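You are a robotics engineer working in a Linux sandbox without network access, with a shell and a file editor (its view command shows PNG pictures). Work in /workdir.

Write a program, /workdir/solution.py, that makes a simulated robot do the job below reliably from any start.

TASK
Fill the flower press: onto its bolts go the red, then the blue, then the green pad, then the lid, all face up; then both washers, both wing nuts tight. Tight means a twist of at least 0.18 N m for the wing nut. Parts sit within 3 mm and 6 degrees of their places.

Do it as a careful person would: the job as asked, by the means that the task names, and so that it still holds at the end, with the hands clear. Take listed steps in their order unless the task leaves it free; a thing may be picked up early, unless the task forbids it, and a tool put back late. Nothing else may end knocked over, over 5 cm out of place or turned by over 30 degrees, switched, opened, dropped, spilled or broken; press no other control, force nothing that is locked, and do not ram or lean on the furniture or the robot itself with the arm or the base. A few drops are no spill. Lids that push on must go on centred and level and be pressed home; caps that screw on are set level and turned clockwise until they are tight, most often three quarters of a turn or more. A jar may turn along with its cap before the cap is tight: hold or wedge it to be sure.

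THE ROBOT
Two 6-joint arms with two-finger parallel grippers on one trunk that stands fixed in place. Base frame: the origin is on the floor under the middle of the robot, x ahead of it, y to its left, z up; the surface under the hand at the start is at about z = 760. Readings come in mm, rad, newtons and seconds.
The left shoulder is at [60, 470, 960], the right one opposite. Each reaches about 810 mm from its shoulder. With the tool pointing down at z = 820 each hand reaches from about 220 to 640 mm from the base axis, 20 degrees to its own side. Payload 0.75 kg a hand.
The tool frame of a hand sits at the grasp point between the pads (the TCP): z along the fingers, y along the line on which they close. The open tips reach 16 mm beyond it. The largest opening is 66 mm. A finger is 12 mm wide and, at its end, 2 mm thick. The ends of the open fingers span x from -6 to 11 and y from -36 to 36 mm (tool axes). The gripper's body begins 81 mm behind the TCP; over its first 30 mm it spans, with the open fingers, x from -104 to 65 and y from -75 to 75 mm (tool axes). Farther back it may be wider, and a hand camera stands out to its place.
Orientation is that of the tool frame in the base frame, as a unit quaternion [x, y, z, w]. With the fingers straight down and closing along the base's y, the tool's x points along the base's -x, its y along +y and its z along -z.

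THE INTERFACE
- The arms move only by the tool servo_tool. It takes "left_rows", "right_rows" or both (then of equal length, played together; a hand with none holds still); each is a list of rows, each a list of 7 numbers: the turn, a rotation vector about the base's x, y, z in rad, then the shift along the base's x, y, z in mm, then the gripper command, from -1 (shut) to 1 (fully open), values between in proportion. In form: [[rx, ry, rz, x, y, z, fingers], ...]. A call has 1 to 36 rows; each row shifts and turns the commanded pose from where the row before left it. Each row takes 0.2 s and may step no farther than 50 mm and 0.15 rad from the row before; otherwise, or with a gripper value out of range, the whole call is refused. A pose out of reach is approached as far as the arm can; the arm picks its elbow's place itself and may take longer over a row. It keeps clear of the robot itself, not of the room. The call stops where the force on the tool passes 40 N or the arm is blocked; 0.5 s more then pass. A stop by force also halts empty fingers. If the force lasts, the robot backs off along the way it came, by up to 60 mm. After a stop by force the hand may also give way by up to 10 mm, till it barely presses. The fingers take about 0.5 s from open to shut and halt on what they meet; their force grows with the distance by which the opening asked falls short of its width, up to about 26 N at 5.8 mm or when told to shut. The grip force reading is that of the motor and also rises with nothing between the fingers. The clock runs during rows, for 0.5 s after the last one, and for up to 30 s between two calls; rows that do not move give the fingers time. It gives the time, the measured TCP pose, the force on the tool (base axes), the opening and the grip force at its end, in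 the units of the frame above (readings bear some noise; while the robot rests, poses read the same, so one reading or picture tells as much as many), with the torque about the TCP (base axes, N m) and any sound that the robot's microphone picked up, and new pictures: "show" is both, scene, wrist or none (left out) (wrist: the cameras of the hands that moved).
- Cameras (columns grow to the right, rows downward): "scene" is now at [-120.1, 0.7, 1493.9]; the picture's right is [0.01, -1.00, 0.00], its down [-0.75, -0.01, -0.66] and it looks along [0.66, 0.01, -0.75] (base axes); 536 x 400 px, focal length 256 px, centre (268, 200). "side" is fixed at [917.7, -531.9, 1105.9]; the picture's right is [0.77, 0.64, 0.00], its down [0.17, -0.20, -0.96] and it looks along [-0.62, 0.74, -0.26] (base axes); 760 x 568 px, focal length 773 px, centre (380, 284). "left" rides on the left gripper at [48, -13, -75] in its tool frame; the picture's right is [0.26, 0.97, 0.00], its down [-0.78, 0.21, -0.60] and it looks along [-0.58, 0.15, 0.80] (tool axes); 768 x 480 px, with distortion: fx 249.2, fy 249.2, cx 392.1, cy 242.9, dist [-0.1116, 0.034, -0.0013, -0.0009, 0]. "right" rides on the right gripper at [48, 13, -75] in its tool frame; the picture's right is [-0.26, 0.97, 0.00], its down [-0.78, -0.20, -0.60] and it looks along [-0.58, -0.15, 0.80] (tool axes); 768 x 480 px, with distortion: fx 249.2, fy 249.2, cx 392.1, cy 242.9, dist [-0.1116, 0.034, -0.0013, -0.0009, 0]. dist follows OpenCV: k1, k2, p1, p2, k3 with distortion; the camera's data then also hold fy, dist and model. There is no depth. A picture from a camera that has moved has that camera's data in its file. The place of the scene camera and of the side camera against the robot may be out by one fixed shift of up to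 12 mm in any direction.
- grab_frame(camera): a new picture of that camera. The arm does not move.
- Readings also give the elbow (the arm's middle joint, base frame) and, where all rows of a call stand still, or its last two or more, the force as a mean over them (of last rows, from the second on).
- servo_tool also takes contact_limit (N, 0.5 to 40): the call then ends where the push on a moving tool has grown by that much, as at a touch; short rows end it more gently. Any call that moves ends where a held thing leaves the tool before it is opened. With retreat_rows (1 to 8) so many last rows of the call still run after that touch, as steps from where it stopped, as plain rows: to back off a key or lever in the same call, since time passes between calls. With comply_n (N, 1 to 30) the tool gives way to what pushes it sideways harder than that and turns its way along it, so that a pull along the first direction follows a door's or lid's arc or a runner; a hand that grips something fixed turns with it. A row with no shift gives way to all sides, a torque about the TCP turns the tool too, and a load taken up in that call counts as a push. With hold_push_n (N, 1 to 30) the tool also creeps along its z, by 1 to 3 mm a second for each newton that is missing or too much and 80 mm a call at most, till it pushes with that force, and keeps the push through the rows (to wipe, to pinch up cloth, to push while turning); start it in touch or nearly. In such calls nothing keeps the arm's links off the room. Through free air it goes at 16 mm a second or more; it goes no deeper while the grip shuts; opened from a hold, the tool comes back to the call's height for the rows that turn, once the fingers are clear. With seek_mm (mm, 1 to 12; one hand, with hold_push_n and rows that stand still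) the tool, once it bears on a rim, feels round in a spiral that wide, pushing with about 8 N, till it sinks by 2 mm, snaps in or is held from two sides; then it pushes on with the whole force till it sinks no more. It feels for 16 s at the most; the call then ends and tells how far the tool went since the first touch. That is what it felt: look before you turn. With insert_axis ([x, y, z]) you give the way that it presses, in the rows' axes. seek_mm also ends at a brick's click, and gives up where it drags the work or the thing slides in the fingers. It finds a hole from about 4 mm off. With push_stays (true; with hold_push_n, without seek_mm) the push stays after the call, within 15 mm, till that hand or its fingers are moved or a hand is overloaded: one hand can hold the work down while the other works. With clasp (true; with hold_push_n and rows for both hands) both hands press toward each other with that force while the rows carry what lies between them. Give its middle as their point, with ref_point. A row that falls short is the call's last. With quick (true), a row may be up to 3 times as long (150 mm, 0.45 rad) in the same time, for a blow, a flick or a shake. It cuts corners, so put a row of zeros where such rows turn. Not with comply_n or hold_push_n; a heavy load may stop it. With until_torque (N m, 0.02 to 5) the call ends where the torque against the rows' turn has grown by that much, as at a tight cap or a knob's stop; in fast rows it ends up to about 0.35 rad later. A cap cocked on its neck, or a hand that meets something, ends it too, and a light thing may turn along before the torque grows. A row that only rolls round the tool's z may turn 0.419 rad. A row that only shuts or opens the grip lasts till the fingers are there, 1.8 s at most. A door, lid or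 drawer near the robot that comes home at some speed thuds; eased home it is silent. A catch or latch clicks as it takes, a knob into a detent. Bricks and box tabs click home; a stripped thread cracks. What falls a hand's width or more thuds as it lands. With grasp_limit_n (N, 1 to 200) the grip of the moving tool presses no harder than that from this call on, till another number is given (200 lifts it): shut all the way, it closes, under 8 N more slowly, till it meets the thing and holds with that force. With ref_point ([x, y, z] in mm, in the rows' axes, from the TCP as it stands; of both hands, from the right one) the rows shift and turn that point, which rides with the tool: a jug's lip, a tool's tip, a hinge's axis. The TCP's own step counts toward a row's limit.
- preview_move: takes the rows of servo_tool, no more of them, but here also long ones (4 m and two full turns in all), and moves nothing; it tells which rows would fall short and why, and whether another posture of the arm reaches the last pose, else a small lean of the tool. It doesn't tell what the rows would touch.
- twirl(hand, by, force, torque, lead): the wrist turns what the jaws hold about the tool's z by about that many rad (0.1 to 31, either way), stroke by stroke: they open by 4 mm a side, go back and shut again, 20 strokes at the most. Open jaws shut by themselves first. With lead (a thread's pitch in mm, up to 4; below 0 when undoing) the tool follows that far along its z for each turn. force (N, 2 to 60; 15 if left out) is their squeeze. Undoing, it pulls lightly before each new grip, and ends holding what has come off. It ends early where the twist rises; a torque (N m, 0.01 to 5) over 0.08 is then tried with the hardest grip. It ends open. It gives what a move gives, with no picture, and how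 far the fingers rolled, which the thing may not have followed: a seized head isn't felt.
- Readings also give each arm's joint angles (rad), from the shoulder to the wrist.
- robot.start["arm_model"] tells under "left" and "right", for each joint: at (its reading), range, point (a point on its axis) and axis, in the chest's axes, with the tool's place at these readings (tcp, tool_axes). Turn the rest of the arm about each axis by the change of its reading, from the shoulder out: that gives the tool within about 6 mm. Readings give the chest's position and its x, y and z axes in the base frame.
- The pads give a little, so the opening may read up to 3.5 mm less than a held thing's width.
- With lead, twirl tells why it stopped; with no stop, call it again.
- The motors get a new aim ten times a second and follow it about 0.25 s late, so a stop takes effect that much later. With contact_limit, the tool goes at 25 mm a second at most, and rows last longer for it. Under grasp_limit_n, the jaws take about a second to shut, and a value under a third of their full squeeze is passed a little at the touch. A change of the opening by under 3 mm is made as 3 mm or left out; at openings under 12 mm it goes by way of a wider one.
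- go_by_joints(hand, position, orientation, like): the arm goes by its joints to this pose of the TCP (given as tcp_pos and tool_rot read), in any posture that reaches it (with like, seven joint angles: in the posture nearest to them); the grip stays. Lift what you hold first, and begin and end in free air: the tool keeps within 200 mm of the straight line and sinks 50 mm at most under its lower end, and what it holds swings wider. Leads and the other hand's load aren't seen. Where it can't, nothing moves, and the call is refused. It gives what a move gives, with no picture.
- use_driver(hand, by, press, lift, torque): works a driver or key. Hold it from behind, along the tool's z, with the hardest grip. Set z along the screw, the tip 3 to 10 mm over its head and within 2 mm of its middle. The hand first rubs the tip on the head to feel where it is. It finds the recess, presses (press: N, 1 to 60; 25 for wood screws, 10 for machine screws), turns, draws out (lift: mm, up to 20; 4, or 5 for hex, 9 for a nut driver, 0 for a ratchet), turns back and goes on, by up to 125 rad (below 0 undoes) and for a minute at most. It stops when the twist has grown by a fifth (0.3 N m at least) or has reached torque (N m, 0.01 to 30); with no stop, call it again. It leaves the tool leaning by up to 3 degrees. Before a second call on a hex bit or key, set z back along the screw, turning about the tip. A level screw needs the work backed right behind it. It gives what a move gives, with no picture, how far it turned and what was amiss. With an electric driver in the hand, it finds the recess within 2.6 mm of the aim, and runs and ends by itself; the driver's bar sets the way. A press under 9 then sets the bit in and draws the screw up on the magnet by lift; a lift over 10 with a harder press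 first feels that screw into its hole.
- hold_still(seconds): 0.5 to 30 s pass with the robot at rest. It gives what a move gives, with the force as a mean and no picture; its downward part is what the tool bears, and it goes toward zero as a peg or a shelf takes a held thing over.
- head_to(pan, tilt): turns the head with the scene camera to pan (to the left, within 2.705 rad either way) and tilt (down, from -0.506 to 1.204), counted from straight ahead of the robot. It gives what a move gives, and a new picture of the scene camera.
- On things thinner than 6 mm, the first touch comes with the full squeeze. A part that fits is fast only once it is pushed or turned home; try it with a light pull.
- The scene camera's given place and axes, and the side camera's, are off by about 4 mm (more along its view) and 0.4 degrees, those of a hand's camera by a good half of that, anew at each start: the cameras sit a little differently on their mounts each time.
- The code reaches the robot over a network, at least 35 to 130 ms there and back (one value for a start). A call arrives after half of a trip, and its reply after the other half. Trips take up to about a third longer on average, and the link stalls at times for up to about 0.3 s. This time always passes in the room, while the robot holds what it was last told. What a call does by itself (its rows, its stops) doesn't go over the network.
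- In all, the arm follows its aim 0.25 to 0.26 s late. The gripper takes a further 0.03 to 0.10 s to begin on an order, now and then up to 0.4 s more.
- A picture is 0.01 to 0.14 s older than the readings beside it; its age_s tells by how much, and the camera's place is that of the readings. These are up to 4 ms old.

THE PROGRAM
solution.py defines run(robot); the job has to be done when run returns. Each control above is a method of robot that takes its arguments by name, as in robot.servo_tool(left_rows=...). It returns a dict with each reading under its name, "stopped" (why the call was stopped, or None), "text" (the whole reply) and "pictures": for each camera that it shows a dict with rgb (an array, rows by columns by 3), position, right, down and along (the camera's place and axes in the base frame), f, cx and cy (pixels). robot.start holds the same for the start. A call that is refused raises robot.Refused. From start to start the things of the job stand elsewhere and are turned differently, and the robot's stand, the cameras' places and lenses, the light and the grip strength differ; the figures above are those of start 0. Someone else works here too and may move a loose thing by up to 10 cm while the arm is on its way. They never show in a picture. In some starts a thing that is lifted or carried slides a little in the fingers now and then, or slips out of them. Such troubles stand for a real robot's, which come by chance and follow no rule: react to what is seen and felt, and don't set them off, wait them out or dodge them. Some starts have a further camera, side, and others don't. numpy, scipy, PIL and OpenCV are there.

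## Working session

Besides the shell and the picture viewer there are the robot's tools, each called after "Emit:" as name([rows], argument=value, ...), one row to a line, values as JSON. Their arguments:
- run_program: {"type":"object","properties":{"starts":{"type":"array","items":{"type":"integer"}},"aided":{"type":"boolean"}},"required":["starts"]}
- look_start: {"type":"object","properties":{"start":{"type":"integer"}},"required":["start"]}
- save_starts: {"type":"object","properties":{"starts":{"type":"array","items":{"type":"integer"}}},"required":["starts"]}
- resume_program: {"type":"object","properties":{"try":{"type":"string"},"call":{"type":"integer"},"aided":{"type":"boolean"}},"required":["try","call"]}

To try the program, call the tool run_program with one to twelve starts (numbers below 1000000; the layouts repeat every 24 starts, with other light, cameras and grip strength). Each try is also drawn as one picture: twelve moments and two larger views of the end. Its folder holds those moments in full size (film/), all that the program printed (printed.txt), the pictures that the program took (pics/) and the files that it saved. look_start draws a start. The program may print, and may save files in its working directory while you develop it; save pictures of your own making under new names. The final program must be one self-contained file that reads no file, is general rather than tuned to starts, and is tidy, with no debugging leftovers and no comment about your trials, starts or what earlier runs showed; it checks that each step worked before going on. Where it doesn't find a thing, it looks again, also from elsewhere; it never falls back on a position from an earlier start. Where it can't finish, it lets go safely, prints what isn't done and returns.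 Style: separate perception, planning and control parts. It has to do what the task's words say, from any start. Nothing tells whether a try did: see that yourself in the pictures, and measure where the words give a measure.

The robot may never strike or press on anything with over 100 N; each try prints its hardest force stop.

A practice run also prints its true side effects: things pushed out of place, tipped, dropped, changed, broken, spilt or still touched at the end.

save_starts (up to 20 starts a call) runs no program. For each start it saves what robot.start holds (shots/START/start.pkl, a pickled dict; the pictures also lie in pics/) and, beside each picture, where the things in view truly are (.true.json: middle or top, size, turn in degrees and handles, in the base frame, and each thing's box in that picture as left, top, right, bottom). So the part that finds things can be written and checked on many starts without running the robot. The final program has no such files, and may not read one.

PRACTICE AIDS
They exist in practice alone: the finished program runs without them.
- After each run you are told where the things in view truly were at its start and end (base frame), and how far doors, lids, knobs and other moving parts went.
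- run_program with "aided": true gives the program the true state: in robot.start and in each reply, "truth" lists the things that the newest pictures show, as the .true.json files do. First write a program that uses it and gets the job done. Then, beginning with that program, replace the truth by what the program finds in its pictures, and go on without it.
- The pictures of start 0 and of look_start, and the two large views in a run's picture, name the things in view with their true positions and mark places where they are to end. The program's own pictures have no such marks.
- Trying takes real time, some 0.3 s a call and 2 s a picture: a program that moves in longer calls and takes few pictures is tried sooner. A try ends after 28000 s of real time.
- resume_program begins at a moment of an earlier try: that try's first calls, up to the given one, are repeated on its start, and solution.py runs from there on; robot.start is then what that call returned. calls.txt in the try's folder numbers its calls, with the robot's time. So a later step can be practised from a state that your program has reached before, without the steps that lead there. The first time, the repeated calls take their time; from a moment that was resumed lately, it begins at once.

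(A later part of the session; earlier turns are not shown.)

```bash
cd /workdir; cat > /tmp/lay.py <<'E'
import json,pickle,glob,os,sys
for s in map(int,sys.argv[1:]):
    seen=[]
    for f in glob.glob(f'shots/{s}/pics/*.true.json'):
        for x in json.load(open(f))['things']:
            x.pop('box',None)
            if x not in seen: seen.append(x)
    print(s, os.path.exists(f'shots/{s}/pics/000_side.png'))
    short={'flower press base':'base','poppy pad':'R','cornflower pad':'B','blotter pad':'G','flower press lid':'LID','thick washer':'w','wing nut':'nut','drying board':'board'}
    out=[]
    for x in seen:
        if 'size' in x and x['name'] in short:
            out.append(f"{short[x['name']]}{[int(v) for v in x['centre']]} y{int(x['yaw'])} t{x['tilt']}".replace(', ',','))
        else: out.append(str(x))
    print('   ',' | '.join(out))
E
python3 /tmp/lay.py $(seq 0 31)
```

```text
0 True
    base[499,78,794] y-88 t0 | R[334,-28,777] y-92 t0 | B[419,183,777] y-92 t0 | G[341,186,777] y-92 t0 | LID[412,-31,779] y-92 t0 | w[511,203,763] y162 t0 | w[487,-73,763] y23 t0 | nut[626,215,766] y102 t90 | nut[445,-202,766] y110 t90 | board[377,77,766] y-92 t0
1 True
    base[460,101,794] y-90 t0 | R[293,-7,777] y-93 t0 | B[383,202,777] y-93 t0 | G[305,207,777] y-93 t0 | LID[370,-90,777] y-81 t7 | w[479,252,763] y-89 t0 | w[453,-56,763] y-116 t0 | nut[488,269,766] y159 t90 | nut[465,-110,766] y-2 t90 | board[338,98,766] y-93 t0
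2 True
    base[492,62,794] y-90 t0 | R[338,-45,777] y-90 t0 | B[416,169,777] y-90 t0 | G[338,169,777] y-90 t0 | LID[496,-210,766] y-84 t0 | w[521,202,763] y-75 t0 | w[426,-203,763] y66 t0 | nut[666,52,766] y-43 t90 | nut[516,-56,766] y-30 t90 | board[377,62,766] y-90 t0
3 True
    base[442,112,794] y-90 t0 | R[285,7,777] y-91 t0 | B[368,219,777] y-91 t0 | G[290,221,777] y-91 t0 | LID[440,-62,776] y-180 t4 | w[432,-25,763] y-101 t0 | nut[520,60,766] y85 t90 | nut[444,-130,766] y-64 t90 | board[327,113,766] y-91 t0
4 True
    base[471,91,794] y-79 t0 | R[286,-11,777] y-88 t0 | B[358,205,777] y-88 t0 | G[280,203,777] y-88 t0 | LID[364,-9,779] y-88 t0 | w[445,247,763] y-139 t0 | w[452,-32,763] y-74 t0 | nut[559,172,766] y-142 t90 | nut[462,-87,766] y-73 t90 | board[322,97,766] y-88 t0 | {'name': 'sketchbook cover', 'centre': [699.0, -240.0, 762.0], 'handles': [[587.0, -134.0, 761.0]], 'moves': 'turns', 'axis': [-1.0, -0.01, 0.0], 'pivot': [701.0, -358.0, 766.0], 'now': 180.0, 'shut_open': [0.0, 180.0]}
5 True
    base[522,56,794] y-85 t0 | R[329,-37,777] y-91 t0 | B[412,175,777] y-91 t0 | G[334,177,777] y-91 t0 | LID[407,-39,779] y-91 t0 | w[523,195,763] y-70 t0 | w[403,-183,763] y-102 t0 | nut[595,251,766] y141 t90 | nut[497,-137,769] y-14 t0 | board[371,69,766] y-91 t0
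6 True
    base[469,64,794] y-109 t0 | R[283,-51,777] y-89 t0 | B[358,164,777] y-89 t0 | G[280,163,777] y-89 t0 | LID[361,-50,779] y-89 t0 | w[431,190,763] y176 t0 | w[429,-99,763] y-88 t0 | nut[475,232,766] y-108 t90 | nut[424,-236,766] y32 t90 | board[320,56,766] y-89 t0
7 True
    base[518,42,794] y-75 t0 | R[338,-45,777] y-90 t0 | B[416,169,777] y-90 t0 | G[338,169,777] y-90 t0 | LID[416,-45,779] y-90 t0 | w[488,189,763] y77 t0 | w[516,-155,763] y-161 t0 | nut[624,199,766] y67 t90 | nut[408,-205,766] y172 t90 | board[377,62,766] y-90 t0
8 True
    base[497,56,794] y-92 t0 | R[335,-53,777] y-91 t0 | B[417,160,777] y-91 t0 | G[339,161,777] y-91 t0 | LID[418,-188,773] y94 t4 | w[493,198,763] y33 t0 | w[489,-68,763] y-79 t0 | nut[598,65,766] y-53 t90 | nut[521,-161,769] y-14 t0 | board[376,54,766] y-91 t0
9 True
    base[456,81,794] y88 t0 | R[281,1,777] y-91 t0 | B[363,214,777] y-91 t0 | G[285,215,777] y-91 t0 | LID[359,0,779] y-91 t0 | w[459,249,763] y152 t0 | w[425,-47,763] y-117 t0 | nut[519,107,766] y105 t90 | nut[444,-117,766] y26 t90 | board[322,107,766] y-91 t0 | {'name': 'sketchbook cover', 'centre': [699.0, -240.0, 762.0], 'handles': [[587.0, -134.0, 761.0]], 'moves': 'turns', 'axis': [-1.0, -0.01, 0.0], 'pivot': [701.0, -358.0, 766.0], 'now': 180.0, 'shut_open': [0.0, 180.0]} | {'name': 'round brush', 'centre': [564.0, -475.0, 775.0], 'size': [182.0, 12.0, 12.0], 'yaw': 90.0, 'tilt': 1, 'foot_top_z': [767.0, 782.0]}
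10 True
    base[511,24,794] y-90 t0 | R[341,-34,777] y-88 t0 | B[410,183,777] y-88 t0 | G[332,180,777] y-88 t0 | LID[419,-31,779] y-88 t0 | w[524,159,763] y-84 t0 | w[338,-169,763] y-156 t0 | nut[589,252,766] y108 t90 | nut[484,-170,766] y26 t90 | board[375,75,766] y-88 t0
11 True
    base[491,126,794] y-88 t0 | R[338,5,777] y-90 t0 | B[416,219,777] y-90 t0 | G[338,219,777] y-90 t0 | LID[416,5,779] y-90 t0 | w[502,257,763] y-91 t0 | w[430,-197,763] y-153 t0 | nut[593,194,766] y82 t90 | nut[497,-67,766] y-140 t90 | board[377,112,766] y-90 t0
12 True
    base[439,100,794] y-92 t0 | R[284,-4,777] y-89 t0 | B[358,212,777] y-89 t0 | G[280,210,777] y-89 t0 | LID[452,-35,774] y177 t10 | w[466,219,763] y-97 t0 | w[461,-167,763] y112 t0 | nut[525,200,766] y-44 t90 | nut[308,-144,766] y-13 t90 | board[321,104,766] y-89 t0
13 True
    base[500,61,794] y-95 t0 | R[332,-35,777] y-92 t0 | B[418,176,777] y-92 t0 | G[340,179,777] y-92 t0 | LID[410,-38,779] y-92 t0 | w[482,-67,763] y120 t0 | w[492,-136,763] y-100 t0 | nut[635,189,766] y-13 t90 | nut[486,-174,766] y8 t90 | board[375,71,766] y-92 t0
14 True
    base[471,103,794] y-77 t0 | R[281,6,777] y-90 t0 | B[361,220,777] y-90 t0 | G[283,220,777] y-90 t0 | LID[359,6,779] y-90 t0 | w[444,250,763] y-156 t0 | w[339,-178,763] y-81 t0 | nut[535,285,766] y-154 t90 | nut[476,-52,766] y-168 t90 | board[321,113,766] y-90 t0 | {'name': 'sketchbook cover', 'centre': [699.0, -240.0, 762.0], 'handles': [[587.0, -134.0, 761.0]], 'moves': 'turns', 'axis': [-1.0, -0.01, 0.0], 'pivot': [701.0, -358.0, 766.0], 'now': 180.0, 'shut_open': [0.0, 180.0]}
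15 True
    base[519,52,794] y-96 t0 | R[338,-45,777] y-90 t0 | B[416,169,777] y-90 t0 | G[338,169,777] y-90 t0 | LID[487,-199,766] y-3 t0 | w[510,191,763] y158 t0 | w[385,-183,763] y-133 t0 | nut[662,231,766] y-170 t90 | nut[504,-140,766] y6 t90 | board[377,62,766] y-90 t0
16 True
    base[465,74,794] y-86 t0 | R[280,-14,777] y-91 t0 | B[363,198,777] y-91 t0 | G[285,200,777] y-91 t0 | LID[345,-84,778] y91 t7 | w[449,213,763] y32 t0 | w[469,-173,763] y-88 t0 | nut[475,279,766] y97 t90 | nut[428,-80,766] y110 t90 | board[321,92,766] y-91 t0
17 True
    base[490,60,794] y-93 t0 | R[338,-45,777] y-90 t0 | B[416,169,777] y-90 t0 | G[338,169,777] y-90 t0 | LID[416,-45,779] y-90 t0 | w[508,208,763] y74 t0 | w[507,-132,763] y-173 t0 | nut[577,234,766] y21 t90 | nut[484,-203,766] y-23 t90 | board[377,62,766] y-90 t0
18 True
    base[448,72,794] y-78 t0 | R[282,-65,777] y-89 t0 | B[357,150,777] y-89 t0 | G[279,149,777] y-89 t0 | LID[360,-64,779] y-89 t0 | w[445,199,763] y-75 t0 | w[401,-200,763] y13 t0 | nut[591,12,766] y155 t90 | nut[446,-96,766] y-15 t90 | board[319,42,766] y-89 t0
19 True
    base[452,117,794] y-81 t0 | R[289,-25,777] y-90 t0 | B[366,189,777] y-90 t0 | G[288,189,777] y-90 t0 | LID[367,-25,779] y-90 t0 | w[435,255,763] y-80 t0 | w[427,-76,763] y-99 t0 | nut[501,280,766] y-139 t90 | nut[352,-168,766] y-31 t90 | board[328,82,766] y-90 t0 | {'name': 'sketchbook cover', 'centre': [699.0, -240.0, 762.0], 'handles': [[587.0, -134.0, 761.0]], 'moves': 'turns', 'axis': [-1.0, -0.01, 0.0], 'pivot': [701.0, -358.0, 766.0], 'now': 180.0, 'shut_open': [0.0, 180.0]} | {'name': 'round brush', 'centre': [564.0, -475.0, 775.0], 'size': [182.0, 12.0, 12.0], 'yaw': 90.0, 'tilt': 1, 'foot_top_z': [767.0, 782.0]} | {'name': 'large paper block', 'centre': [755.0, -15.0, 765.0], 'size':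 [148.0, 210.0, 11.0], 'yaw': -87.0, 'tilt': 0, 'foot_top_z': [760.0, 771.0]}
20 True
    base[442,112,794] y-90 t0 | R[280,-31,777] y-92 t0 | B[364,181,777] y-92 t0 | G[286,183,777] y-92 t0 | LID[386,-134,775] y89 t6 | w[431,241,763] y8 t0 | w[443,-154,763] y-137 t0 | nut[544,128,766] y124 t90 | nut[452,-77,766] y53 t90 | board[322,75,766] y-92 t0
21 True
    base[445,69,794] y-99 t0 | R[278,6,777] y-91 t0 | B[359,219,777] y-91 t0 | G[281,220,777] y-91 t0 | LID[356,5,779] y-91 t0 | w[469,213,763] y-102 t0 | w[460,-55,763] y130 t0 | nut[649,198,766] y-23 t90 | nut[457,-127,766] y-129 t90 | board[318,112,766] y-91 t0 | {'name': 'sketchbook cover', 'centre': [699.0, -240.0, 762.0], 'handles': [[587.0, -134.0, 761.0]], 'moves': 'turns', 'axis': [-1.0, -0.01, 0.0], 'pivot': [700.0, -358.0, 766.0], 'now': 180.0, 'shut_open': [0.0, 180.0]} | {'name': 'round brush', 'centre': [564.0, -475.0, 775.0], 'size': [182.0, 12.0, 12.0], 'yaw': 90.0, 'tilt': 1, 'foot_top_z': [767.0, 782.0]} | {'name': 'large paper block', 'centre': [755.0, -15.0, 765.0], 'size': [148.0, 210.0, 11.0], 'yaw': -87.0, 'tilt': 0, 'foot_top_z': [760.0, 771.0]}
22 True
    base[463,115,794] y-91 t0 | R[288,5,777] y-90 t0 | B[366,219,777] y-90 t0 | G[288,219,777] y-90 t0 | LID[407,-183,766] y159 t0 | w[468,246,763] y-94 t0 | w[424,-3,763] y-82 t0 | nut[579,265,766] y13 t90 | nut[462,-60,766] y-89 t90 | board[327,112,766] y-90 t0
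23 True
    base[465,70,794] y-82 t0 | R[292,-66,777] y-91 t0 | B[372,148,777] y-91 t0 | G[294,148,777] y-91 t0 | LID[370,-66,779] y-91 t0 | w[454,192,763] y-103 t0 | w[473,-116,763] y-172 t0 | nut[590,296,766] y-79 t90 | nut[470,-200,766] y-178 t90 | board[332,41,766] y-91 t0 | {'name': 'sketchbook cover', 'centre': [699.0, -240.0, 762.0], 'handles': [[587.0, -134.0, 761.0]], 'moves': 'turns', 'axis': [-1.0, -0.01, 0.0], 'pivot': [700.0, -358.0, 766.0], 'now': 180.0, 'shut_open': [0.0, 180.0]} | {'name': 'round brush', 'centre': [564.0, -475.0, 775.0], 'size': [182.0, 12.0, 12.0], 'yaw': 90.0, 'tilt': 1, 'foot_top_z': [767.0, 782.0]}
24 True
    base[499,78,794] y-88 t0 | R[334,-28,777] y-92 t0 | B[419,183,777] y-92 t0 | G[341,186,777] y-92 t0 | LID[412,-31,779] y-92 t0 | w[511,203,763] y162 t0 | w[487,-74,763] y23 t0 | nut[626,215,766] y102 t90 | nut[445,-202,766] y110 t90 | board[377,77,766] y-92 t0 | {'name': 'sketchbook cover', 'centre': [749.0, -290.0, 762.0], 'handles': [[637.0, -184.0, 761.0]], 'moves': 'turns', 'axis': [-1.0, -0.01, 0.0], 'pivot': [750.0, -408.0, 766.0], 'now': 180.0, 'shut_open': [0.0, 180.0]}
25 True
    base[460,101,794] y-90 t0 | R[293,-7,777] y-93 t0 | B[383,202,777] y-93 t0 | G[305,207,777] y-93 t0 | LID[370,-90,777] y-81 t7 | w[479,252,763] y-89 t0 | w[453,-56,763] y-116 t0 | nut[488,269,766] y159 t90 | nut[465,-110,766] y-2 t90 | board[338,98,766] y-93 t0 | {'name': 'sketchbook cover', 'centre': [699.0, -240.0, 762.0], 'handles': [[587.0, -134.0, 761.0]], 'moves': 'turns', 'axis': [-1.0, -0.01, 0.0], 'pivot': [700.0, -358.0, 766.0], 'now': 180.0, 'shut_open': [0.0, 180.0]} | {'name': 'round brush', 'centre': [564.0, -475.0, 775.0], 'size': [182.0, 12.0, 12.0], 'yaw': 90.0, 'tilt': 1, 'foot_top_z': [767.0, 782.0]} | {'name': 'large paper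 block', 'centre': [755.0, -15.0, 765.0], 'size': [148.0, 210.0, 11.0], 'yaw': -87.0, 'tilt': 0, 'foot_top_z': [760.0, 771.0]}
26 True
    base[492,62,794] y-90 t0 | R[338,-45,777] y-90 t0 | B[416,169,777] y-90 t0 | G[338,169,777] y-90 t0 | LID[496,-210,766] y-84 t0 | w[521,202,763] y-75 t0 | w[426,-203,763] y66 t0 | nut[666,52,766] y-43 t90 | nut[516,-56,766] y-30 t90 | board[377,62,766] y-90 t0
27 True
    base[442,112,794] y-90 t0 | R[285,7,777] y-91 t0 | B[368,219,777] y-91 t0 | G[290,221,777] y-91 t0 | LID[440,-62,776] y-180 t4 | w[432,-25,763] y-101 t0 | nut[520,60,766] y85 t90 | nut[444,-130,766] y-64 t90 | board[327,113,766] y-91 t0 | {'name': 'sketchbook cover', 'centre': [699.0, -240.0, 762.0], 'handles': [[587.0, -134.0, 761.0]], 'moves': 'turns', 'axis': [-1.0, -0.01, 0.0], 'pivot': [700.0, -358.0, 766.0], 'now': 180.0, 'shut_open': [0.0, 180.0]}
28 True
    base[471,91,794] y-79 t0 | R[286,-11,777] y-88 t0 | B[358,205,777] y-88 t0 | G[280,203,777] y-88 t0 | LID[364,-9,779] y-88 t0 | w[445,247,763] y-139 t0 | w[452,-32,763] y-74 t0 | nut[559,171,766] y-142 t90 | nut[462,-87,766] y-73 t90 | board[322,97,766] y-88 t0
29 True
    base[522,56,794] y-85 t0 | R[329,-37,777] y-91 t0 | B[412,175,777] y-91 t0 | G[334,177,777] y-91 t0 | LID[407,-39,779] y-91 t0 | w[523,195,763] y-70 t0 | w[403,-183,763] y-102 t0 | nut[595,251,766] y141 t90 | nut[497,-138,769] y-14 t0 | board[371,69,766] y-91 t0
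30 True
    base[469,64,794] y-109 t0 | R[283,-51,777] y-89 t0 | B[358,164,777] y-89 t0 | G[280,163,777] y-89 t0 | LID[361,-50,779] y-89 t0 | w[431,190,763] y176 t0 | w[429,-99,763] y-88 t0 | nut[475,232,766] y-108 t90 | nut[424,-236,766] y32 t90 | board[320,56,766] y-89 t0 | {'name': 'sketchbook cover', 'centre': [699.0, -290.0, 762.0], 'handles': [[587.0, -184.0, 761.0]], 'moves': 'turns', 'axis': [-1.0, -0.01, 0.0], 'pivot': [701.0, -408.0, 766.0], 'now': 180.0, 'shut_open': [0.0, 180.0]}
31 True
    base[518,42,794] y-75 t0 | R[338,-45,777] y-90 t0 | B[416,169,777] y-90 t0 | G[338,169,777] y-90 t0 | LID[416,-45,779] y-90 t0 | w[488,189,763] y77 t0 | w[516,-155,763] y-161 t0 | nut[624,199,766] y67 t90 | nut[408,-205,766] y172 t90 | board[377,62,766] y-90 t0
```

```bash
cd /workdir; mkdir -p dev viz; cat > dev/montage.py <<'E'
import json,sys,cv2,numpy as np
def crop(s):
    im=cv2.imread(f'shots/{s}/pics/000_side.png')
    t=json.load(open(f'shots/{s}/pics/000_side.true.json'))['things']
    b=np.array([x['box'] for x in t if 'box' in x and any(k in x['name'] for k in('pad','press','washer','nut'))])
    x0,y0=b[:,:2].min(0)-10;x1,y1=b[:,2:].max(0)+10
    cx,cy=(x0+x1)/2,(y0+y1)/2;w=max(x1-x0,(y1-y0)*2)
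    k=800/w
    M=np.array([[k,0,400-k*cx],[0,k,200-k*cy]])
    o=cv2.warpAffine(im,M,(800,400),flags=cv2.INTER_CUBIC)
    cv2.putText(o,str(s),(5,25),0,0.9,(0,255,255),2)
    return o
ss=list(map(int,sys.argv[2:]))
ims=[crop(s) for s in ss]
rows=[np.hstack(ims[i:i+2]) for i in range(0,len(ims),2)]
cv2.imwrite(sys.argv[1],np.vstack(rows))
E
python3 dev/montage.py viz/m1.png 1 3 5 8 12 20
```

```text
(no output)
```

View /workdir/viz/m1.png

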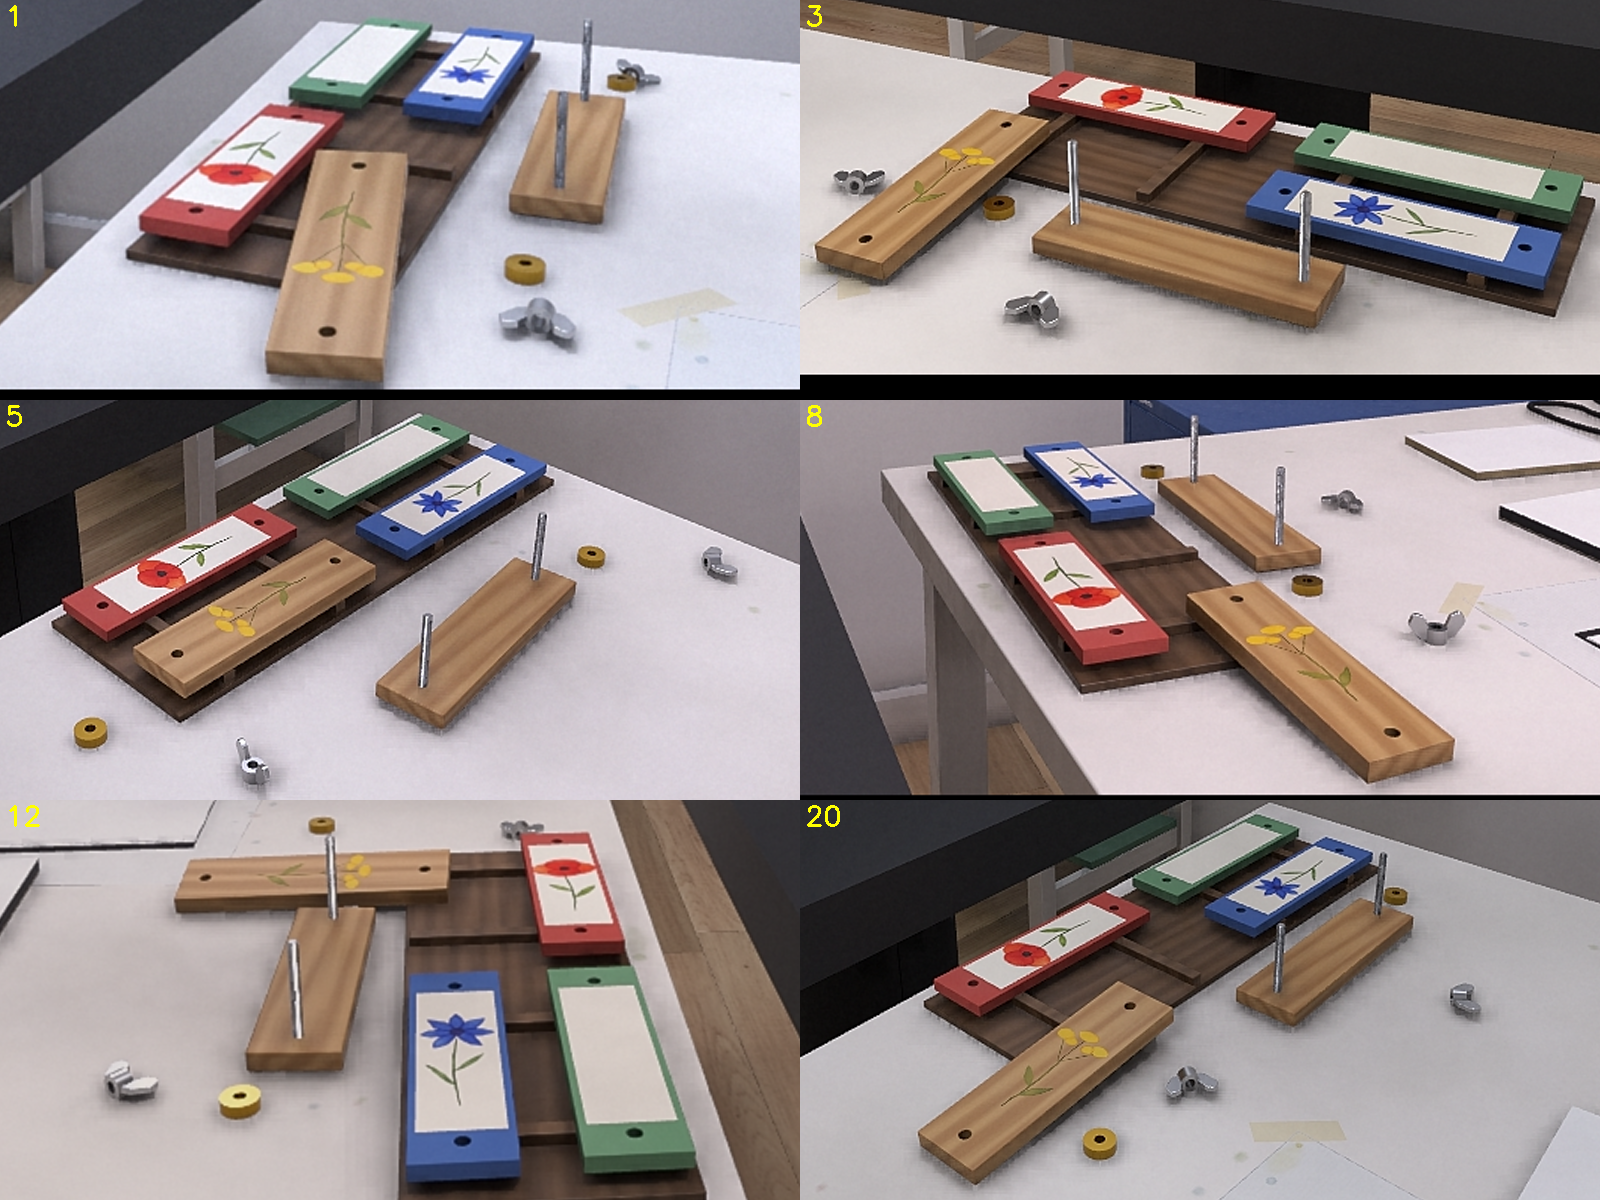

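```bash
cd /workdir; cat > solution.py <<'E'
import numpy as np, os, sys, time, pickle
from scipy.spatial.transform import Rotation as Rot
def run(robot):
    print(os.getcwd(), os.listdir('.'), [m for m in dir(robot) if not m.startswith('_')])
    r=robot.start
    log=[]
    def show(r,tag):
        R=Rot.from_quat(r['left_tool_rot'])*Rot.from_quat([0,1,0,0]).inv()
        print(tag,r['clock'],r['left_tcp_pos'],np.round(np.degrees(R.as_rotvec()),2),r['left_force'],r['left_wrist_torque'],r['stopped'])
    def go(d,rv=(0,0,0),n=1,g=1,show_='none',tag=''):
        row=[*(np.array(rv)/n),*(np.array(d)/n),g]
        kw={} if show_=='none' else {'show':show_}
        r=robot.servo_tool(left_rows=[[float(v) for v in row]]*n,**kw)
        show(r,f'{tag} {d} {rv}')
        return r
    show(r,'start')
    r=go((0,0,0)); print(r['text']); print(r.keys())
    r=go((0,0,0))
    r=go((100,0,-100),n=5,show_='both'); print(r['text']); print(r.get('truth'))
    r=go((0,0,0))
    r=go((0,0,0))
    for ax in range(3):
        for s in (1,-1):
            for i in range(8):
                d=[0,0,0]; d[ax]=s
                go(tuple(d))
    p=robot.preview_move(left_rows=[[0,0,0,75,-137,-100,1]]); print(p)
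    f=robot.grab_frame(camera='left'); print(f.keys(), f['text'])
    r=robot.head_to(pan=0.1,tilt=0.9); print(r['text'])
E
```

```text
(no output)
```

Emit:
run_program(starts=[0], aided=true)

```text
start 0: the program ran to its end; ended at 47 s after 56 calls; force stops 0; side effects: none; picture: runs/003_start0/film.png
truly, at the start (base frame, mm): flower press base middle [499.0, 78.0, 794.0], turned -88.0 degrees; poppy pad middle [334.0, -28.0, 777.0], turned -92.0 degrees; cornflower pad middle [419.0, 183.0, 777.0], turned -92.0 degrees; blotter pad middle [341.0, 186.0, 777.0], turned -92.0 degrees; flower press lid middle [412.0, -31.0, 779.0], turned -92.0 degrees; thick washer middle [511.0, 203.0, 763.0], turned 162.0 degrees; thick washer middle [487.0, -73.0, 763.0], turned 23.0 degrees; wing nut middle [626.0, 215.0, 766.0], turned 102.0 degrees; wing nut middle [445.0, -202.0, 766.0], turned 110.0 degrees; drying board middle [377.0, 77.0, 766.0], turned -92.0 degrees
truly, at the end (base frame, mm): flower press base middle [499.0, 78.0, 794.0], turned -88.0 degrees; poppy pad middle [334.0, -28.0, 777.0], turned -92.0 degrees; cornflower pad middle [419.0, 183.0, 777.0], turned -92.0 degrees; blotter pad middle [341.0, 186.0, 777.0], turned -92.0 degrees; flower press lid middle [412.0, -31.0, 779.0], turned -92.0 degrees; thick washer middle [511.0, 203.0, 763.0], turned 162.0 degrees; thick washer middle [487.0, -73.0, 763.0], turned 23.0 degrees; wing nut middle [626.0, 215.0, 766.0], turned 102.0 degrees; wing nut middle [445.0, -202.0, 766.0], turned 110.0 degrees; drying board middle [377.0, 77.0, 766.0], turned -92.0 degrees; sketch block middle [825.0, 140.0, 764.0], turned -95.0 degrees
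eaches the last pose from here; it does with the tool turned by [-0.367, -0.367, 0.0] rad about the base axes)', 'truth': [{'name': 'flower press base', 'centre': [499.0, 78.0, 794.0], 'size': [180.0, 50.0, 69.0], 'yaw': -88.0, 'tilt': 0, 'foot_top_z': [760.0, 829.0]}, {'name': 'poppy pad', 'centre': [334.0, -28.0, 777.0], 'size': [180.0, 50.0, 9.0], 'yaw': -92.0, 'tilt': 0, 'foot_top_z': [773.0, 782.0]}, {'name': 'cornflower pad', 'centre': [419.0, 183.0, 777.0], 'size': [180.0, 50.0, 9.0], 'yaw': -92.0, 'tilt': 0, 'foot_top_z': [773.0, 782.0]}, {'name': 'blotter pad', 'centre': [341.0, 186.0, 777.0], 'size': [180.0, 50.0, 9.0], 'yaw': -92.0, 'tilt': 0, 'foot_top_z': [773.0, 782.0]}, {'name': 'flower press lid', 'centre': [412.0, -31.0, 779.0], 'size': [180.0, 50.0, 12.0], 'yaw': -92.0, 'tilt': 0, 'foot_top_z': [773.0, 785.0]}, {'name': 'thick washer', 'centre': [511.0, 203.0, 763.0], 'size': [20.0, 20.0, 7.0], 'yaw': 162.0, 'tilt': 0, 'foot_top_z': [760.0, 767.0]}, {'name': 'thick washer', 'centre': [487.0, -73.0, 763.0], 'size': [20.0, 20.0, 7.0], 'yaw': 23.0, 'tilt': 0, 'foot_top_z': [760.0, 767.0]}, {'name': 'wing nut', 'centre': [626.0, 215.0, 766.0], 'size': [34.0, 13.0, 18.0], 'yaw': 102.0, 'tilt': 90, 'foot_top_z': [760.0, 773.0]}, {'name': 'wing nut', 'centre': [445.0, -202.0, 766.0], 'size': [34.0, 13.0, 18.0], 'yaw': 110.0, 'tilt': 90, 'foot_top_z': [760.0, 773.0]}, {'name': 'drying board', 'centre': [377.0, 77.0, 766.0], 'size': [410.0, 136.0, 13.0], 'yaw': -92.0, 'tilt': 0, 'foot_top_z': [760.0, 773.0]}, {'name': 'sketch block', 'centre': [825.0, 140.0, 764.0], 'size': [120.0, 160.0, 8.0], 'yaw': -95.0, 'tilt': 0, 'foot_top_z': [760.0, 768.0]}], 'pictures': {}}
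dict_keys(['stopped', 'text', 'taken', 'truth', 'pictures']) taken
clock: 47.2
left_tcp_pos: [425.1, 141.7, 941.3]
left_tool_rot: [0.001, 1.0, 0.005, -0.005]
left_force: [2.2, -2.3, 0.3]
left_wrist_torque: [0.09, 0.07, -0.03]
left_opening: 66.1
left_gripper_force: 0.2
left_joint angles: [0.733, 0.51, 0.0, 1.234, 0.0, 1.414, 0.73]
left_elbow: [207.1, 337.1, 1192.9]
right_tcp_pos: [328.3, -134.7, 1034.9]
right_tool_rot: [0.0, 1.0, -0.005, -0.003]
right_force: [0.1, 0.2, -0.4]
right_wrist_torque: [0.02, -0.04, 0.0]
right_opening: 66.1
right_gripper_force: 0.0
right_joint angles: [0.897, 0.248, 0.0, 1.328, 0.0, 1.576, 0.895]
right_elbow: [142.1, -367.2, 1236.1]
chest position: [-0.1, 0.1, 959.8]
chest axes: [[1.0, 0.0, 0.0], [0.0, 1.0, 0.0], [0.0, 0.0, 1.0]]
head pan, tilt: [0.099, 0.902]
```

```bash
cd /workdir; ls -R runs/003_start0 | head -40; cut -c1-260 runs/003_start0/printed.txt | grep -v '^right_\|^chest\|^head' | head -90; head -5 runs/003_start0/calls.txt
```

```text
runs/003_start0:
calls.txt
film
film.png
pics
printed.txt
solution.py

runs/003_start0/film:
00_0s.png
01_3s.png
02_8s.png
03_13s.png
04_18s.png
05_24s.png
06_29s.png
07_34s.png
08_39s.png
09_44s.png
10_47s.png
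11_47s.png

runs/003_start0/pics:
000_left.json
000_left.png
000_right.json
000_right.png
000_scene.json
000_scene.png
000_side.json
000_side.png
003_left.json
003_left.png
003_scene.json
003_scene.png
063_left.json
063_left.png
064_scene.json
064_scene.png
/workdir/runs/003_start0 ['.link', 'solution.py', 'printed.txt', 'pics'] ['Refused', 'start']
start 0.0 [325.9, 140.4, 1044.7] [0.46 0.34 0.  ] [0.0, -1.0, 0.6] [0.01, 0.0, -0.04] None
 (0, 0, 0) (0, 0, 0) 0.8 [325.7, 140.2, 1044.7] [0.46 0.46 0.  ] [-0.5, 1.6, -0.4] [0.02, -0.06, 0.0] None
clock: 0.8
left_tcp_pos: [325.7, 140.2, 1044.7]
left_tool_rot: [0.0, 1.0, 0.004, -0.004]
left_force: [-0.5, 1.6, -0.4]
left_mean force: [-0.3, 0.39, -0.17]
left_wrist_torque: [0.02, -0.06, 0.0]
left_opening: 66.1
left_gripper_force: 0.1
left_joint angles: [0.892, 0.227, 0.0, 1.325, 0.002, 1.6, 0.892]
left_elbow: [139.0, 372.1, 1238.8]
left joints allow a turn about the tool's z of: [3.84, -2.094]
dict_keys(['stopped', 'text', 'clock', 'left_tcp_pos', 'left_tool_rot', 'left_force', 'left_mean force', 'left_wrist_torque', 'left_opening', 'left_gripper_force', 'left_joint angles', 'left_elbow', 'right_tcp_pos', 'right_tool_rot', 'right_force', 'right_mean
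 (0, 0, 0) (0, 0, 0) 1.7 [325.7, 140.2, 1044.7] [0.46 0.46 0.  ] [-0.7, 1.0, 0.0] [-0.03, -0.01, 0.04] None
 (100, 0, -100) (0, 0, 0) 3.3 [421.1, 143.2, 946.5] [0.57 0.69 0.  ] [-2.5, 2.8, -0.1] [0.09, 0.12, 0.01] None
clock: 3.3
left_tcp_pos: [421.1, 143.2, 946.5]
left_tool_rot: [0.0, 1.0, 0.005, -0.006]
left_force: [-2.5, 2.8, -0.1]
left_wrist_torque: [0.09, 0.12, 0.01]
left_opening: 66.1
left_gripper_force: 0.0
left_joint angles: [0.735, 0.492, 0.0, 1.246, 0.002, 1.417, 0.733]
left_elbow: [204.0, 340.0, 1196.0]
left joints allow a turn about the tool's z of: [3.665, -2.269]
[{'name': 'flower press base', 'centre': [499.0, 78.0, 794.0], 'size': [180.0, 50.0, 69.0], 'yaw': -88.0, 'tilt': 0, 'foot_top_z': [760.0, 829.0]}, {'name': 'poppy pad', 'centre': [334.0, -28.0, 777.0], 'size': [180.0, 50.0, 9.0], 'yaw': -92.0, 'tilt': 0, 'foo
 (0, 0, 0) (0, 0, 0) 4.2 [421.7, 142.8, 945.9] [0.46 0.57 0.  ] [-4.6, 2.8, 0.4] [0.07, 0.05, -0.01] None
 (0, 0, 0) (0, 0, 0) 5.0 [421.9, 142.7, 945.9] [0.46 0.57 0.  ] [-3.3, 2.8, 0.6] [0.07, 0.09, 0.01] None
 (1, 0, 0) (0, 0, 0) 5.8 [423.4, 142.5, 946.1] [0.34 0.46 0.  ] [-5.2, 3.3, 0.2] [0.06, 0.01, 0.01] None
 (1, 0, 0) (0, 0, 0) 6.7 [423.9, 142.3, 946.2] [0.34 0.46 0.  ] [-3.6, 3.0, -0.7] [0.01, 0.02, 0.0] None
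 (1, 0, 0) (0, 0, 0) 7.5 [425.7, 142.7, 946.3] [0.23 0.34 0.  ] [-3.2, 3.9, -1.5] [-0.03, -0.03, 0.0] None
 (1, 0, 0) (0, 0, 0) 8.4 [427.4, 141.5, 946.6] [0.11 0.34 0.  ] [-3.9, 3.4, -0.9] [-0.08, -0.08, 0.02] None
 (1, 0, 0) (0, 0, 0) 9.2 [427.8, 141.4, 946.7] [0.11 0.34 0.  ] [-3.5, 3.1, -0.8] [-0.06, -0.09, 0.06] None
 (1, 0, 0) (0, 0, 0) 10.1 [429.4, 141.4, 946.4] [0.11 0.34 0.  ] [-4.3, 3.1, -0.5] [-0.06, -0.1, 0.04] None
 (1, 0, 0) (0, 0, 0) 10.9 [429.8, 141.4, 946.3] [0.11 0.34 0.  ] [-4.8, 2.6, -1.4] [-0.07, -0.12, -0.01] None
 (1, 0, 0) (0, 0, 0) 11.7 [431.1, 141.6, 946.1] [0.11 0.34 0.  ] [-4.2, 3.3, -1.2] [-0.07, -0.13, 0.01] None
 (-1, 0, 0) (0, 0, 0) 12.6 [431.3, 141.6, 946.2] [0.11 0.34 0.  ] [-3.2, 2.8, -0.9] [-0.01, -0.04, 0.05] None
 (-1, 0, 0) (0, 0, 0) 13.4 [431.3, 141.6, 946.1] [0.11 0.34 0.  ] [-1.1, 0.0, 0.2] [0.01, -0.07, -0.01] None
 (-1, 0, 0) (0, 0, 0) 14.3 [431.3, 141.6, 946.0] [0.11 0.34 0.  ] [1.5, -0.2, 0.3] [0.01, -0.01, -0.01] None
 (-1, 0, 0) (0, 0, 0) 15.1 [430.4, 142.1, 944.7] [0.34 0.46 0.  ] [1.0, -1.3, 0.4] [0.06, 0.05, 0.0] None
 (-1, 0, 0) (0, 0, 0) 15.9 [429.4, 142.8, 943.1] [0.46 0.69 0.  ] [1.9, -1.6, 0.5] [0.06, 0.04, -0.03] None
 (-1, 0, 0) (0, 0, 0) 16.8 [428.8, 143.2, 942.1] [0.57 0.92 0.  ] [1.9, -2.7, 0.8] [0.07, 0.08, -0.03] None
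 (-1, 0, 0) (0, 0, 0) 17.6 [427.3, 143.3, 940.4] [0.69 1.03 0.  ] [2.4, -1.6, 1.5] [0.11, 0.07, 0.01] None
 (-1, 0, 0) (0, 0, 0) 18.5 [426.1, 143.3, 938.9] [0.8  1.15 0.  ] [1.7, -2.1, 0.2] [0.07, 0.06, 0.0] None
 (0, 1, 0) (0, 0, 0) 19.3 [426.0, 143.4, 938.3] [0.92 1.15 0.  ] [2.6, -2.0, 0.2] [0.11, 0.09, -0.01] None
 (0, 1, 0) (0, 0, 0) 20.2 [424.9, 144.4, 936.6] [1.03 1.37 0.  ] [3.6, -3.4, 0.5] [0.11, 0.07, -0.03] None
 (0, 1, 0) (0, 0, 0) 21.2 [424.1, 144.8, 934.5] [1.03 1.49 0.  ] [2.9, -2.6, 0.4] [0.04, 0.09, -0.02] None
 (0, 1, 0) (0, 0, 0) 22.1 [424.3, 145.4, 933.4] [ 1.26  1.37 -0.11] [3.3, -2.7, 1.4] [0.06, 0.11, -0.02] None
 (0, 1, 0) (0, 0, 0) 22.9 [423.9, 145.6, 932.2] [1.26 1.37 0.  ] [3.7, -3.3, 0.6] [0.05, 0.11, 0.0] None
 (0, 1, 0) (0, 0, 0) 23.7 [423.7, 146.0, 931.8] [1.26 1.49 0.  ] [3.3, -3.9, -0.6] [0.05, 0.09, 0.03] None
 (0, 1, 0) (0, 0, 0) 24.6 [423.0, 147.2, 930.3] [1.49 1.6  0.  ] [3.3, -4.8, 0.7] [0.07, 0.08, 0.0] None
 (0, 1, 0) (0, 0, 0) 25.4 [423.3, 147.6, 930.5] [1.37 1.6  0.  ] [3.7, -3.5, -0.7] [0.06, 0.08, -0.02] None
 (0, -1, 0) (0, 0, 0) 26.3 [423.1, 147.8, 930.5] [1.37 1.6  0.  ] [2.3, -1.7, 0.1] [0.05, 0.08, -0.04] None
 (0, -1, 0) (0, 0, 0) 27.1 [423.2, 147.8, 930.7] [1.37 1.6  0.  ] [2.3, -1.2, -0.3] [0.03, 0.04, 0.02] None
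 (0, -1, 0) (0, 0, 0) 28.0 [423.3, 147.7, 931.0] [1.37 1.49 0.  ] [-0.4, -0.1, -1.6] [-0.03, 0.03, -0.05] None
 (0, -1, 0) (0, 0, 0) 28.8 [423.4, 147.8, 931.5] [1.37 1.49 0.  ] [-0.2, 0.0, -1.4] [-0.04, 0.01, -0.01] None
 (0, -1, 0) (0, 0, 0) 29.7 [424.1, 146.6, 933.0] [1.15 1.26 0.  ] [-1.3, 1.4, -0.5] [-0.07, -0.06, 0.05] None
 (0, -1, 0) (0, 0, 0) 30.5 [424.7, 145.8, 934.8] [1.03 1.15 0.  ] [-0.8, 0.9, -1.9] [-0.1, -0.04, 0.0] None
 (0, -1, 0) (0, 0, 0) 31.4 [424.6, 144.6, 935.6] [0.92 1.03 0.  ] [-1.4, 1.5, -1.9] [-0.09, -0.03, -0.01] None
 (0, -1, 0) (0, 0, 0) 32.2 [424.5, 143.6, 936.8] [0.92 0.92 0.  ] [-1.4, 2.0, -0.9] [-0.1, -0.06, -0.02] None
 (0, 0, 1) (0, 0, 0) 33.0 [424.4, 143.5, 937.1] [0.92 0.92 0.  ] [-0.6, 0.7, -1.3] [-0.1, -0.04, 0.0] None
 (0, 0, 1) (0, 0, 0) 33.9 [424.4, 143.3, 938.8] [0.92 0.92 0.  ] [-1.6, 2.3, -1.4] [-0.1, -0.04, -0.01] None
 (0, 0, 1) (0, 0, 0) 34.7 [424.3, 143.2, 939.1] [0.92 0.92 0.  ] [-1.1, 1.1, -0.7] [-0.09, -0.09, 0.02] None
 (0, 0, 1) (0, 0, 0) 35.6 [423.9, 143.6, 939.3] [1.03 1.03 0.  ] [-1.2, 1.0, -1.1] [-0.1, -0.05, 0.0] None
 (0, 0, 1) (0, 0, 0) 36.4 [424.0, 143.3, 940.1] [1.03 1.03 0.  ] [-2.0, 0.9, -1.6] [-0.07, -0.06, 0.01] None
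 (0, 0, 1) (0, 0, 0) 37.3 [424.4, 142.9, 941.8] [0.92 1.03 0.  ] [-1.5, 1.7, -0.7] [-0.07, -0.06, -0.01] None
 (0, 0, 1) (0, 0, 0) 38.1 [424.5, 142.8, 943.6] [0.92 0.92 0.  ] [-1.1, 1.3, -1.3] [-0.1, -0.1, -0.04] None
 (0, 0, 1) (0, 0, 0) 38.9 [424.5, 142.8, 943.8] [ 0.92  0.92 -0.11] [0.0, 0.9, -0.9] [-0.1, -0.1, 0.0] None
 (0, 0, -1) (0, 0, 0) 39.8 [424.5, 142.7, 944.0] [ 0.92  0.92 -0.11] [0.3, 0.7, -0.6] [-0.06, -0.03, 0.0] None
 (0, 0, -1) (0, 0, 0) 40.7 [424.8, 142.3, 944.2] [ 0.8   0.92 -0.11] [1.3, -1.4, 0.0] [0.02, 0.03, 0.02] None
 (0, 0, -1) (0, 0, 0) 41.5 [424.8, 142.2, 944.2] [ 0.8   0.92 -0.11] [1.7, -1.4, -0.3] [0.05, 0.05, -0.05] None
 (0, 0, -1) (0, 0, 0) 42.3 [425.0, 142.0, 944.2] [ 0.8   0.8  -0.11] [1.8, -1.7, 1.1] [0.06, 0.08, -0.03] None
 (0, 0, -1) (0, 0, 0) 43.2 [425.0, 141.9, 943.9] [ 0.69  0.69 -0.11] [2.1, -1.7, 1.7] [0.05, 0.09, -0.04] None
 (0, 0, -1) (0, 0, 0) 44.0 [425.2, 141.7, 943.8] [ 0.57  0.57 -0.11] [2.1, -1.6, 0.8] [0.05, 0.08, -0.02] None
 (0, 0, -1) (0, 0, 0) 44.9 [424.9, 142.0, 941.7] [ 0.69  0.69 -0.11] [2.7, -3.2, 0.7] [0.06, 0.09, -0.02] None
 (0, 0, -1) (0, 0, 0) 45.7 [425.1, 141.7, 941.6] [ 0.57  0.57 -0.11] [2.0, -1.7, 0.5] [0.06, 0.06, 0.0] None
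{'stopped': None, 'text': 'left hand would fall short: row 1 (row 1: joint 2 at its end (1 is at the shoulder); short by 57.0 mm and 0.0 rad; no clear posture reaches the last pose from here; it does with the tool turned by [-0.367, -0.367, 0.0] rad about the 
dict_keys(['stopped', 'text', 'taken', 'truth', 'pictures']) taken
clock: 47.2
left_tcp_pos: [425.1, 141.7, 941.3]
left_tool_rot: [0.001, 1.0, 0.005, -0.005]
left_force: [2.2, -2.3, 0.3]
left_wrist_torque: [0.09, 0.07, -0.03]
left_opening: 66.1
left_gripper_force: 0.2
left_joint angles: [0.733, 0.51, 0.0, 1.234, 0.0, 1.414, 0.73]
left_elbow: [207.1, 337.1, 1192.9]
1 0.8 s servo_tool
2 1.7 s servo_tool
3 3.3 s servo_tool
4 4.2 s servo_tool
5 5.0 s servo_tool
```

```bash
cd /workdir; df -h . | tail -1; cat > dev/kin.py <<'E'
import numpy as np
from scipy.spatial.transform import Rotation as Rot
J=[0,1,3,4,5,6]
def rv2m(v):
    return Rot.from_rotvec(v).as_matrix()
class Kin:
    def __init__(s,start,hand):
        m=start['arm_model'][hand]
        c=np.array(start['chest position'])
        s.at=np.array(m['at'])[J]; s.pt=np.array(m['point'])[J]+c; s.ax=np.array(m['axis'])[J]
        s.ax/=np.linalg.norm(s.ax,axis=1)[:,None]
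        s.rng=np.array(m['range'])[J]
        s.p0=np.array(m['tcp'])+c; s.R0=Rot.from_matrix(np.array(m['tool_axes']).T).as_matrix()
    def fk(s,q,jac=False):
        R=np.eye(3);t=np.zeros(3);A=[];P=[]
        for i in range(6):
            A.append(R@s.ax[i]);P.append(R@s.pt[i]+t)
            Ri=rv2m(s.ax[i]*(q[i]-s.at[i]))
            t=t+R@(s.pt[i]-Ri@s.pt[i]);R=R@Ri
        p=R@s.p0+t
        if jac:
            A=np.array(A);P=np.array(P)
            return p,R@s.R0,np.vstack([np.cross(A,p-P).T,A.T])
        return p,R@s.R0
    def ik(s,p,R,q):
        q=np.array(q,float)
        for _ in range(50):
            p1,R1,Jm=s.fk(q,True)
            e=np.r_[p-p1,Rot.from_matrix(R@R1.T).as_rotvec()]
            d=np.linalg.solve(Jm,e); q+=d/max(1,np.abs(d).max()/0.3)
            if np.abs(d).max()<1e-7:break
        return q
E
cat dev/kin.py > solution.py; cat >> solution.py <<'E'
def run(robot):
    np.set_printoptions(precision=1,suppress=True,linewidth=200)
    r=robot.start
    K=Kin(r,'left')
    st={'p':np.array(r['left_tcp_pos']),'R':Rot.from_quat(r['left_tool_rot']).as_matrix()}
    def rows(rr,tag=''):
        r=robot.servo_tool(left_rows=[[0,0,0,*map(float,d),1] for d in rr])
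        st['p']=st['p']+np.sum(rr,0)
        q=np.array(r['left_joint angles'])[J]
        qc=K.ik(st['p'],st['R'],q)
        print(tag,r['clock'],'cmd',st['p'],'err',np.array(r['left_tcp_pos'])-st['p'],'q',(q*1000).astype(int),'dq',((q-qc)*1000).round(0),'F',r['left_force'],r['stopped'] or '')
    def go(d,n=1,tag=''):
        rows([np.array(d)/n]*n,f'{d}')
    go((100,0,-100),5)
    go((0,0,0),5)
    for i in range(3):
        go((-14,14,0),2); go((0,0,0),5)
        go((14,-14,0),2); go((0,0,0),5)
    for i in range(12): go((-1,1,0))
    for i in range(12): go((1,-1,0))
    for i in range(2):
        go((0,0,30),2); go((0,0,0),5)
        go((0,0,-30),2); go((0,0,0),5)
    for i in range(2):
        go((20,20,0),2); go((0,0,0),5)
        go((-20,-20,0),2); go((0,0,0),5)
    go((-14,14,0),30); go((0,0,0),30)
    go((14,-14,0),30); go((0,0,0),30)
E
```

```text
/dev/vda        252G  1.6G   80G   2% /
```

Emit:
run_program(starts=[0], aided=true)

```text
start 0: the program ran to its end; ended at 88 s after 58 calls; force stops 0; side effects: none; picture: runs/004_start0/film.png
truly, at the start (base frame, mm): flower press base middle [499.0, 78.0, 794.0], turned -88.0 degrees; poppy pad middle [334.0, -28.0, 777.0], turned -92.0 degrees; cornflower pad middle [419.0, 183.0, 777.0], turned -92.0 degrees; blotter pad middle [341.0, 186.0, 777.0], turned -92.0 degrees; flower press lid middle [412.0, -31.0, 779.0], turned -92.0 degrees; thick washer middle [511.0, 203.0, 763.0], turned 162.0 degrees; thick washer middle [487.0, -73.0, 763.0], turned 23.0 degrees; wing nut middle [626.0, 215.0, 766.0], turned 102.0 degrees; wing nut middle [445.0, -202.0, 766.0], turned 110.0 degrees; drying board middle [377.0, 77.0, 766.0], turned -92.0 degrees
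truly, at the end (base frame, mm): flower press base middle [499.0, 78.0, 794.0], turned -88.0 degrees; poppy pad middle [334.0, -28.0, 777.0], turned -92.0 degrees; cornflower pad middle [419.0, 183.0, 777.0], turned -92.0 degrees; blotter pad middle [341.0, 186.0, 777.0], turned -92.0 degrees; flower press lid middle [412.0, -31.0, 779.0], turned -92.0 degrees; thick washer middle [511.0, 203.0, 763.0], turned 162.0 degrees; thick washer middle [487.0, -73.0, 763.0], turned 23.0 degrees; wing nut middle [626.0, 215.0, 766.0], turned 102.0 degrees; wing nut middle [445.0, -202.0, 766.0], turned 110.0 degrees; drying board middle [377.0, 77.0, 766.0], turned -92.0 degrees; sketch block middle [825.0, 140.0, 764.0], turned -95.0 degrees
.1  1.6  4.8] q [ 733  492 1236    0 1415  731] dq [ -1. -18.  15.   1.  -5.  -2.] F [0.4, -0.1, 1.5] 
(0, 0, 30) 46.2 cmd [425.9 140.4 974.7] err [-1.1  1.6 -4.2] q [ 733  492 1166    0 1496  731] dq [ -1.  -5.  23.   1. -16.  -2.] F [-3.4, 2.1, -1.3] 
(0, 0, 0) 47.8 cmd [425.9 140.4 974.7] err [-1.1  1.6 -3.6] q [ 733  492 1164    0 1497  731] dq [ -1.  -5.  21.   1. -15.  -2.] F [-1.1, -0.1, -0.7] 
(0, 0, -30) 48.9 cmd [425.9 140.4 944.7] err [-1.   1.6  5.2] q [ 733  494 1234    0 1415  731] dq [ -1. -16.  13.   1.  -5.  -2.] F [1.0, -0.6, 1.3] 
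(0, 0, 0) 50.5 cmd [425.9 140.4 944.7] err [-1.1  1.4  4.2] q [ 733  494 1236    0 1414  731] dq [ -1. -16.  15.   1.  -6.  -2.] F [0.6, -0.3, 1.0] 
(20, 20, 0) 51.6 cmd [445.9 160.4 944.7] err [-3.8  0.3  2.6] q [ 681  499 1232    0 1414  681] dq [  4. -20.  25.   2. -12.   4.] F [-3.5, 2.2, -0.6] 
(0, 0, 0) 53.2 cmd [445.9 160.4 944.7] err [-3.2  0.8  2.7] q [ 679  499 1230    0 1414  677] dq [  2. -20.  23.   2. -12.   0.] F [-3.1, 2.3, -0.9] 
(-20, -20, 0) 54.3 cmd [425.9 140.4 944.7] err [ 0.2  2.7 -0.1] q [ 730  501 1237    0 1412  728] dq [-4. -9. 16.  1. -8. -5.] F [1.0, -1.2, 1.0] 
(0, 0, 0) 55.9 cmd [425.9 140.4 944.7] err [-0.1  2.7 -0.5] q [ 730  501 1239    0 1410  730] dq [ -4.  -9.  18.   1. -10.  -3.] F [0.4, -1.3, 0.9] 
(20, 20, 0) 57.0 cmd [445.9 160.4 944.7] err [-3.8  0.7  1.1] q [ 681  501 1236    0 1410  679] dq [  4. -18.  29.   2. -16.   2.] F [-2.9, 2.2, -1.1] 
(0, 0, 0) 58.6 cmd [445.9 160.4 944.7] err [-2.9  0.6  1.1] q [ 679  501 1234    0 1410  679] dq [  2. -18.  27.   2. -16.   2.] F [-4.3, 2.6, -1.0] 
(-20, -20, 0) 59.6 cmd [425.9 140.4 944.7] err [0.7 2.1 0.3] q [ 730  503 1234    0 1410  728] dq [ -4.  -7.  13.   1. -10.  -5.] F [1.3, -1.5, 1.4] 
(0, 0, 0) 61.3 cmd [425.9 140.4 944.7] err [0.1 1.5 0.3] q [ 731  503 1234    0 1410  730] dq [ -3.  -7.  13.   1. -10.  -3.] F [1.3, -0.9, 1.0] 
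(-14, 14, 0) 67.9 cmd [411.9 154.4 944.7] err [ -2.5   2.1 -12.9] q [ 731  456 1356   -2 1367  731] dq [-1. 18. 16. -1. -7. -0.] F [4.6, -3.4, 0.2] 
(0, 0, 0) 74.5 cmd [411.9 154.4 944.7] err [ -2.8   2.5 -12. ] q [ 731  452 1360   -2 1365  731] dq [-1. 14. 20. -1. -9. -0.] F [3.2, -2.8, -0.5] 
(14, -14, 0) 81.2 cmd [425.9 140.4 944.7] err [-1.8  2.9  2.4] q [ 731  489 1251   -2 1403  731] dq [ -3. -21.  30.  -1. -17.  -2.] F [-4.6, 3.3, -1.1] 
(0, 0, 0) 87.8 cmd [425.9 140.4 944.7] err [-1.9  2.1  2.2] q [ 733  492 1246   -2 1405  731] dq [ -1. -18.  25.  -1. -15.  -2.] F [-1.8, 2.3, -0.4]
```

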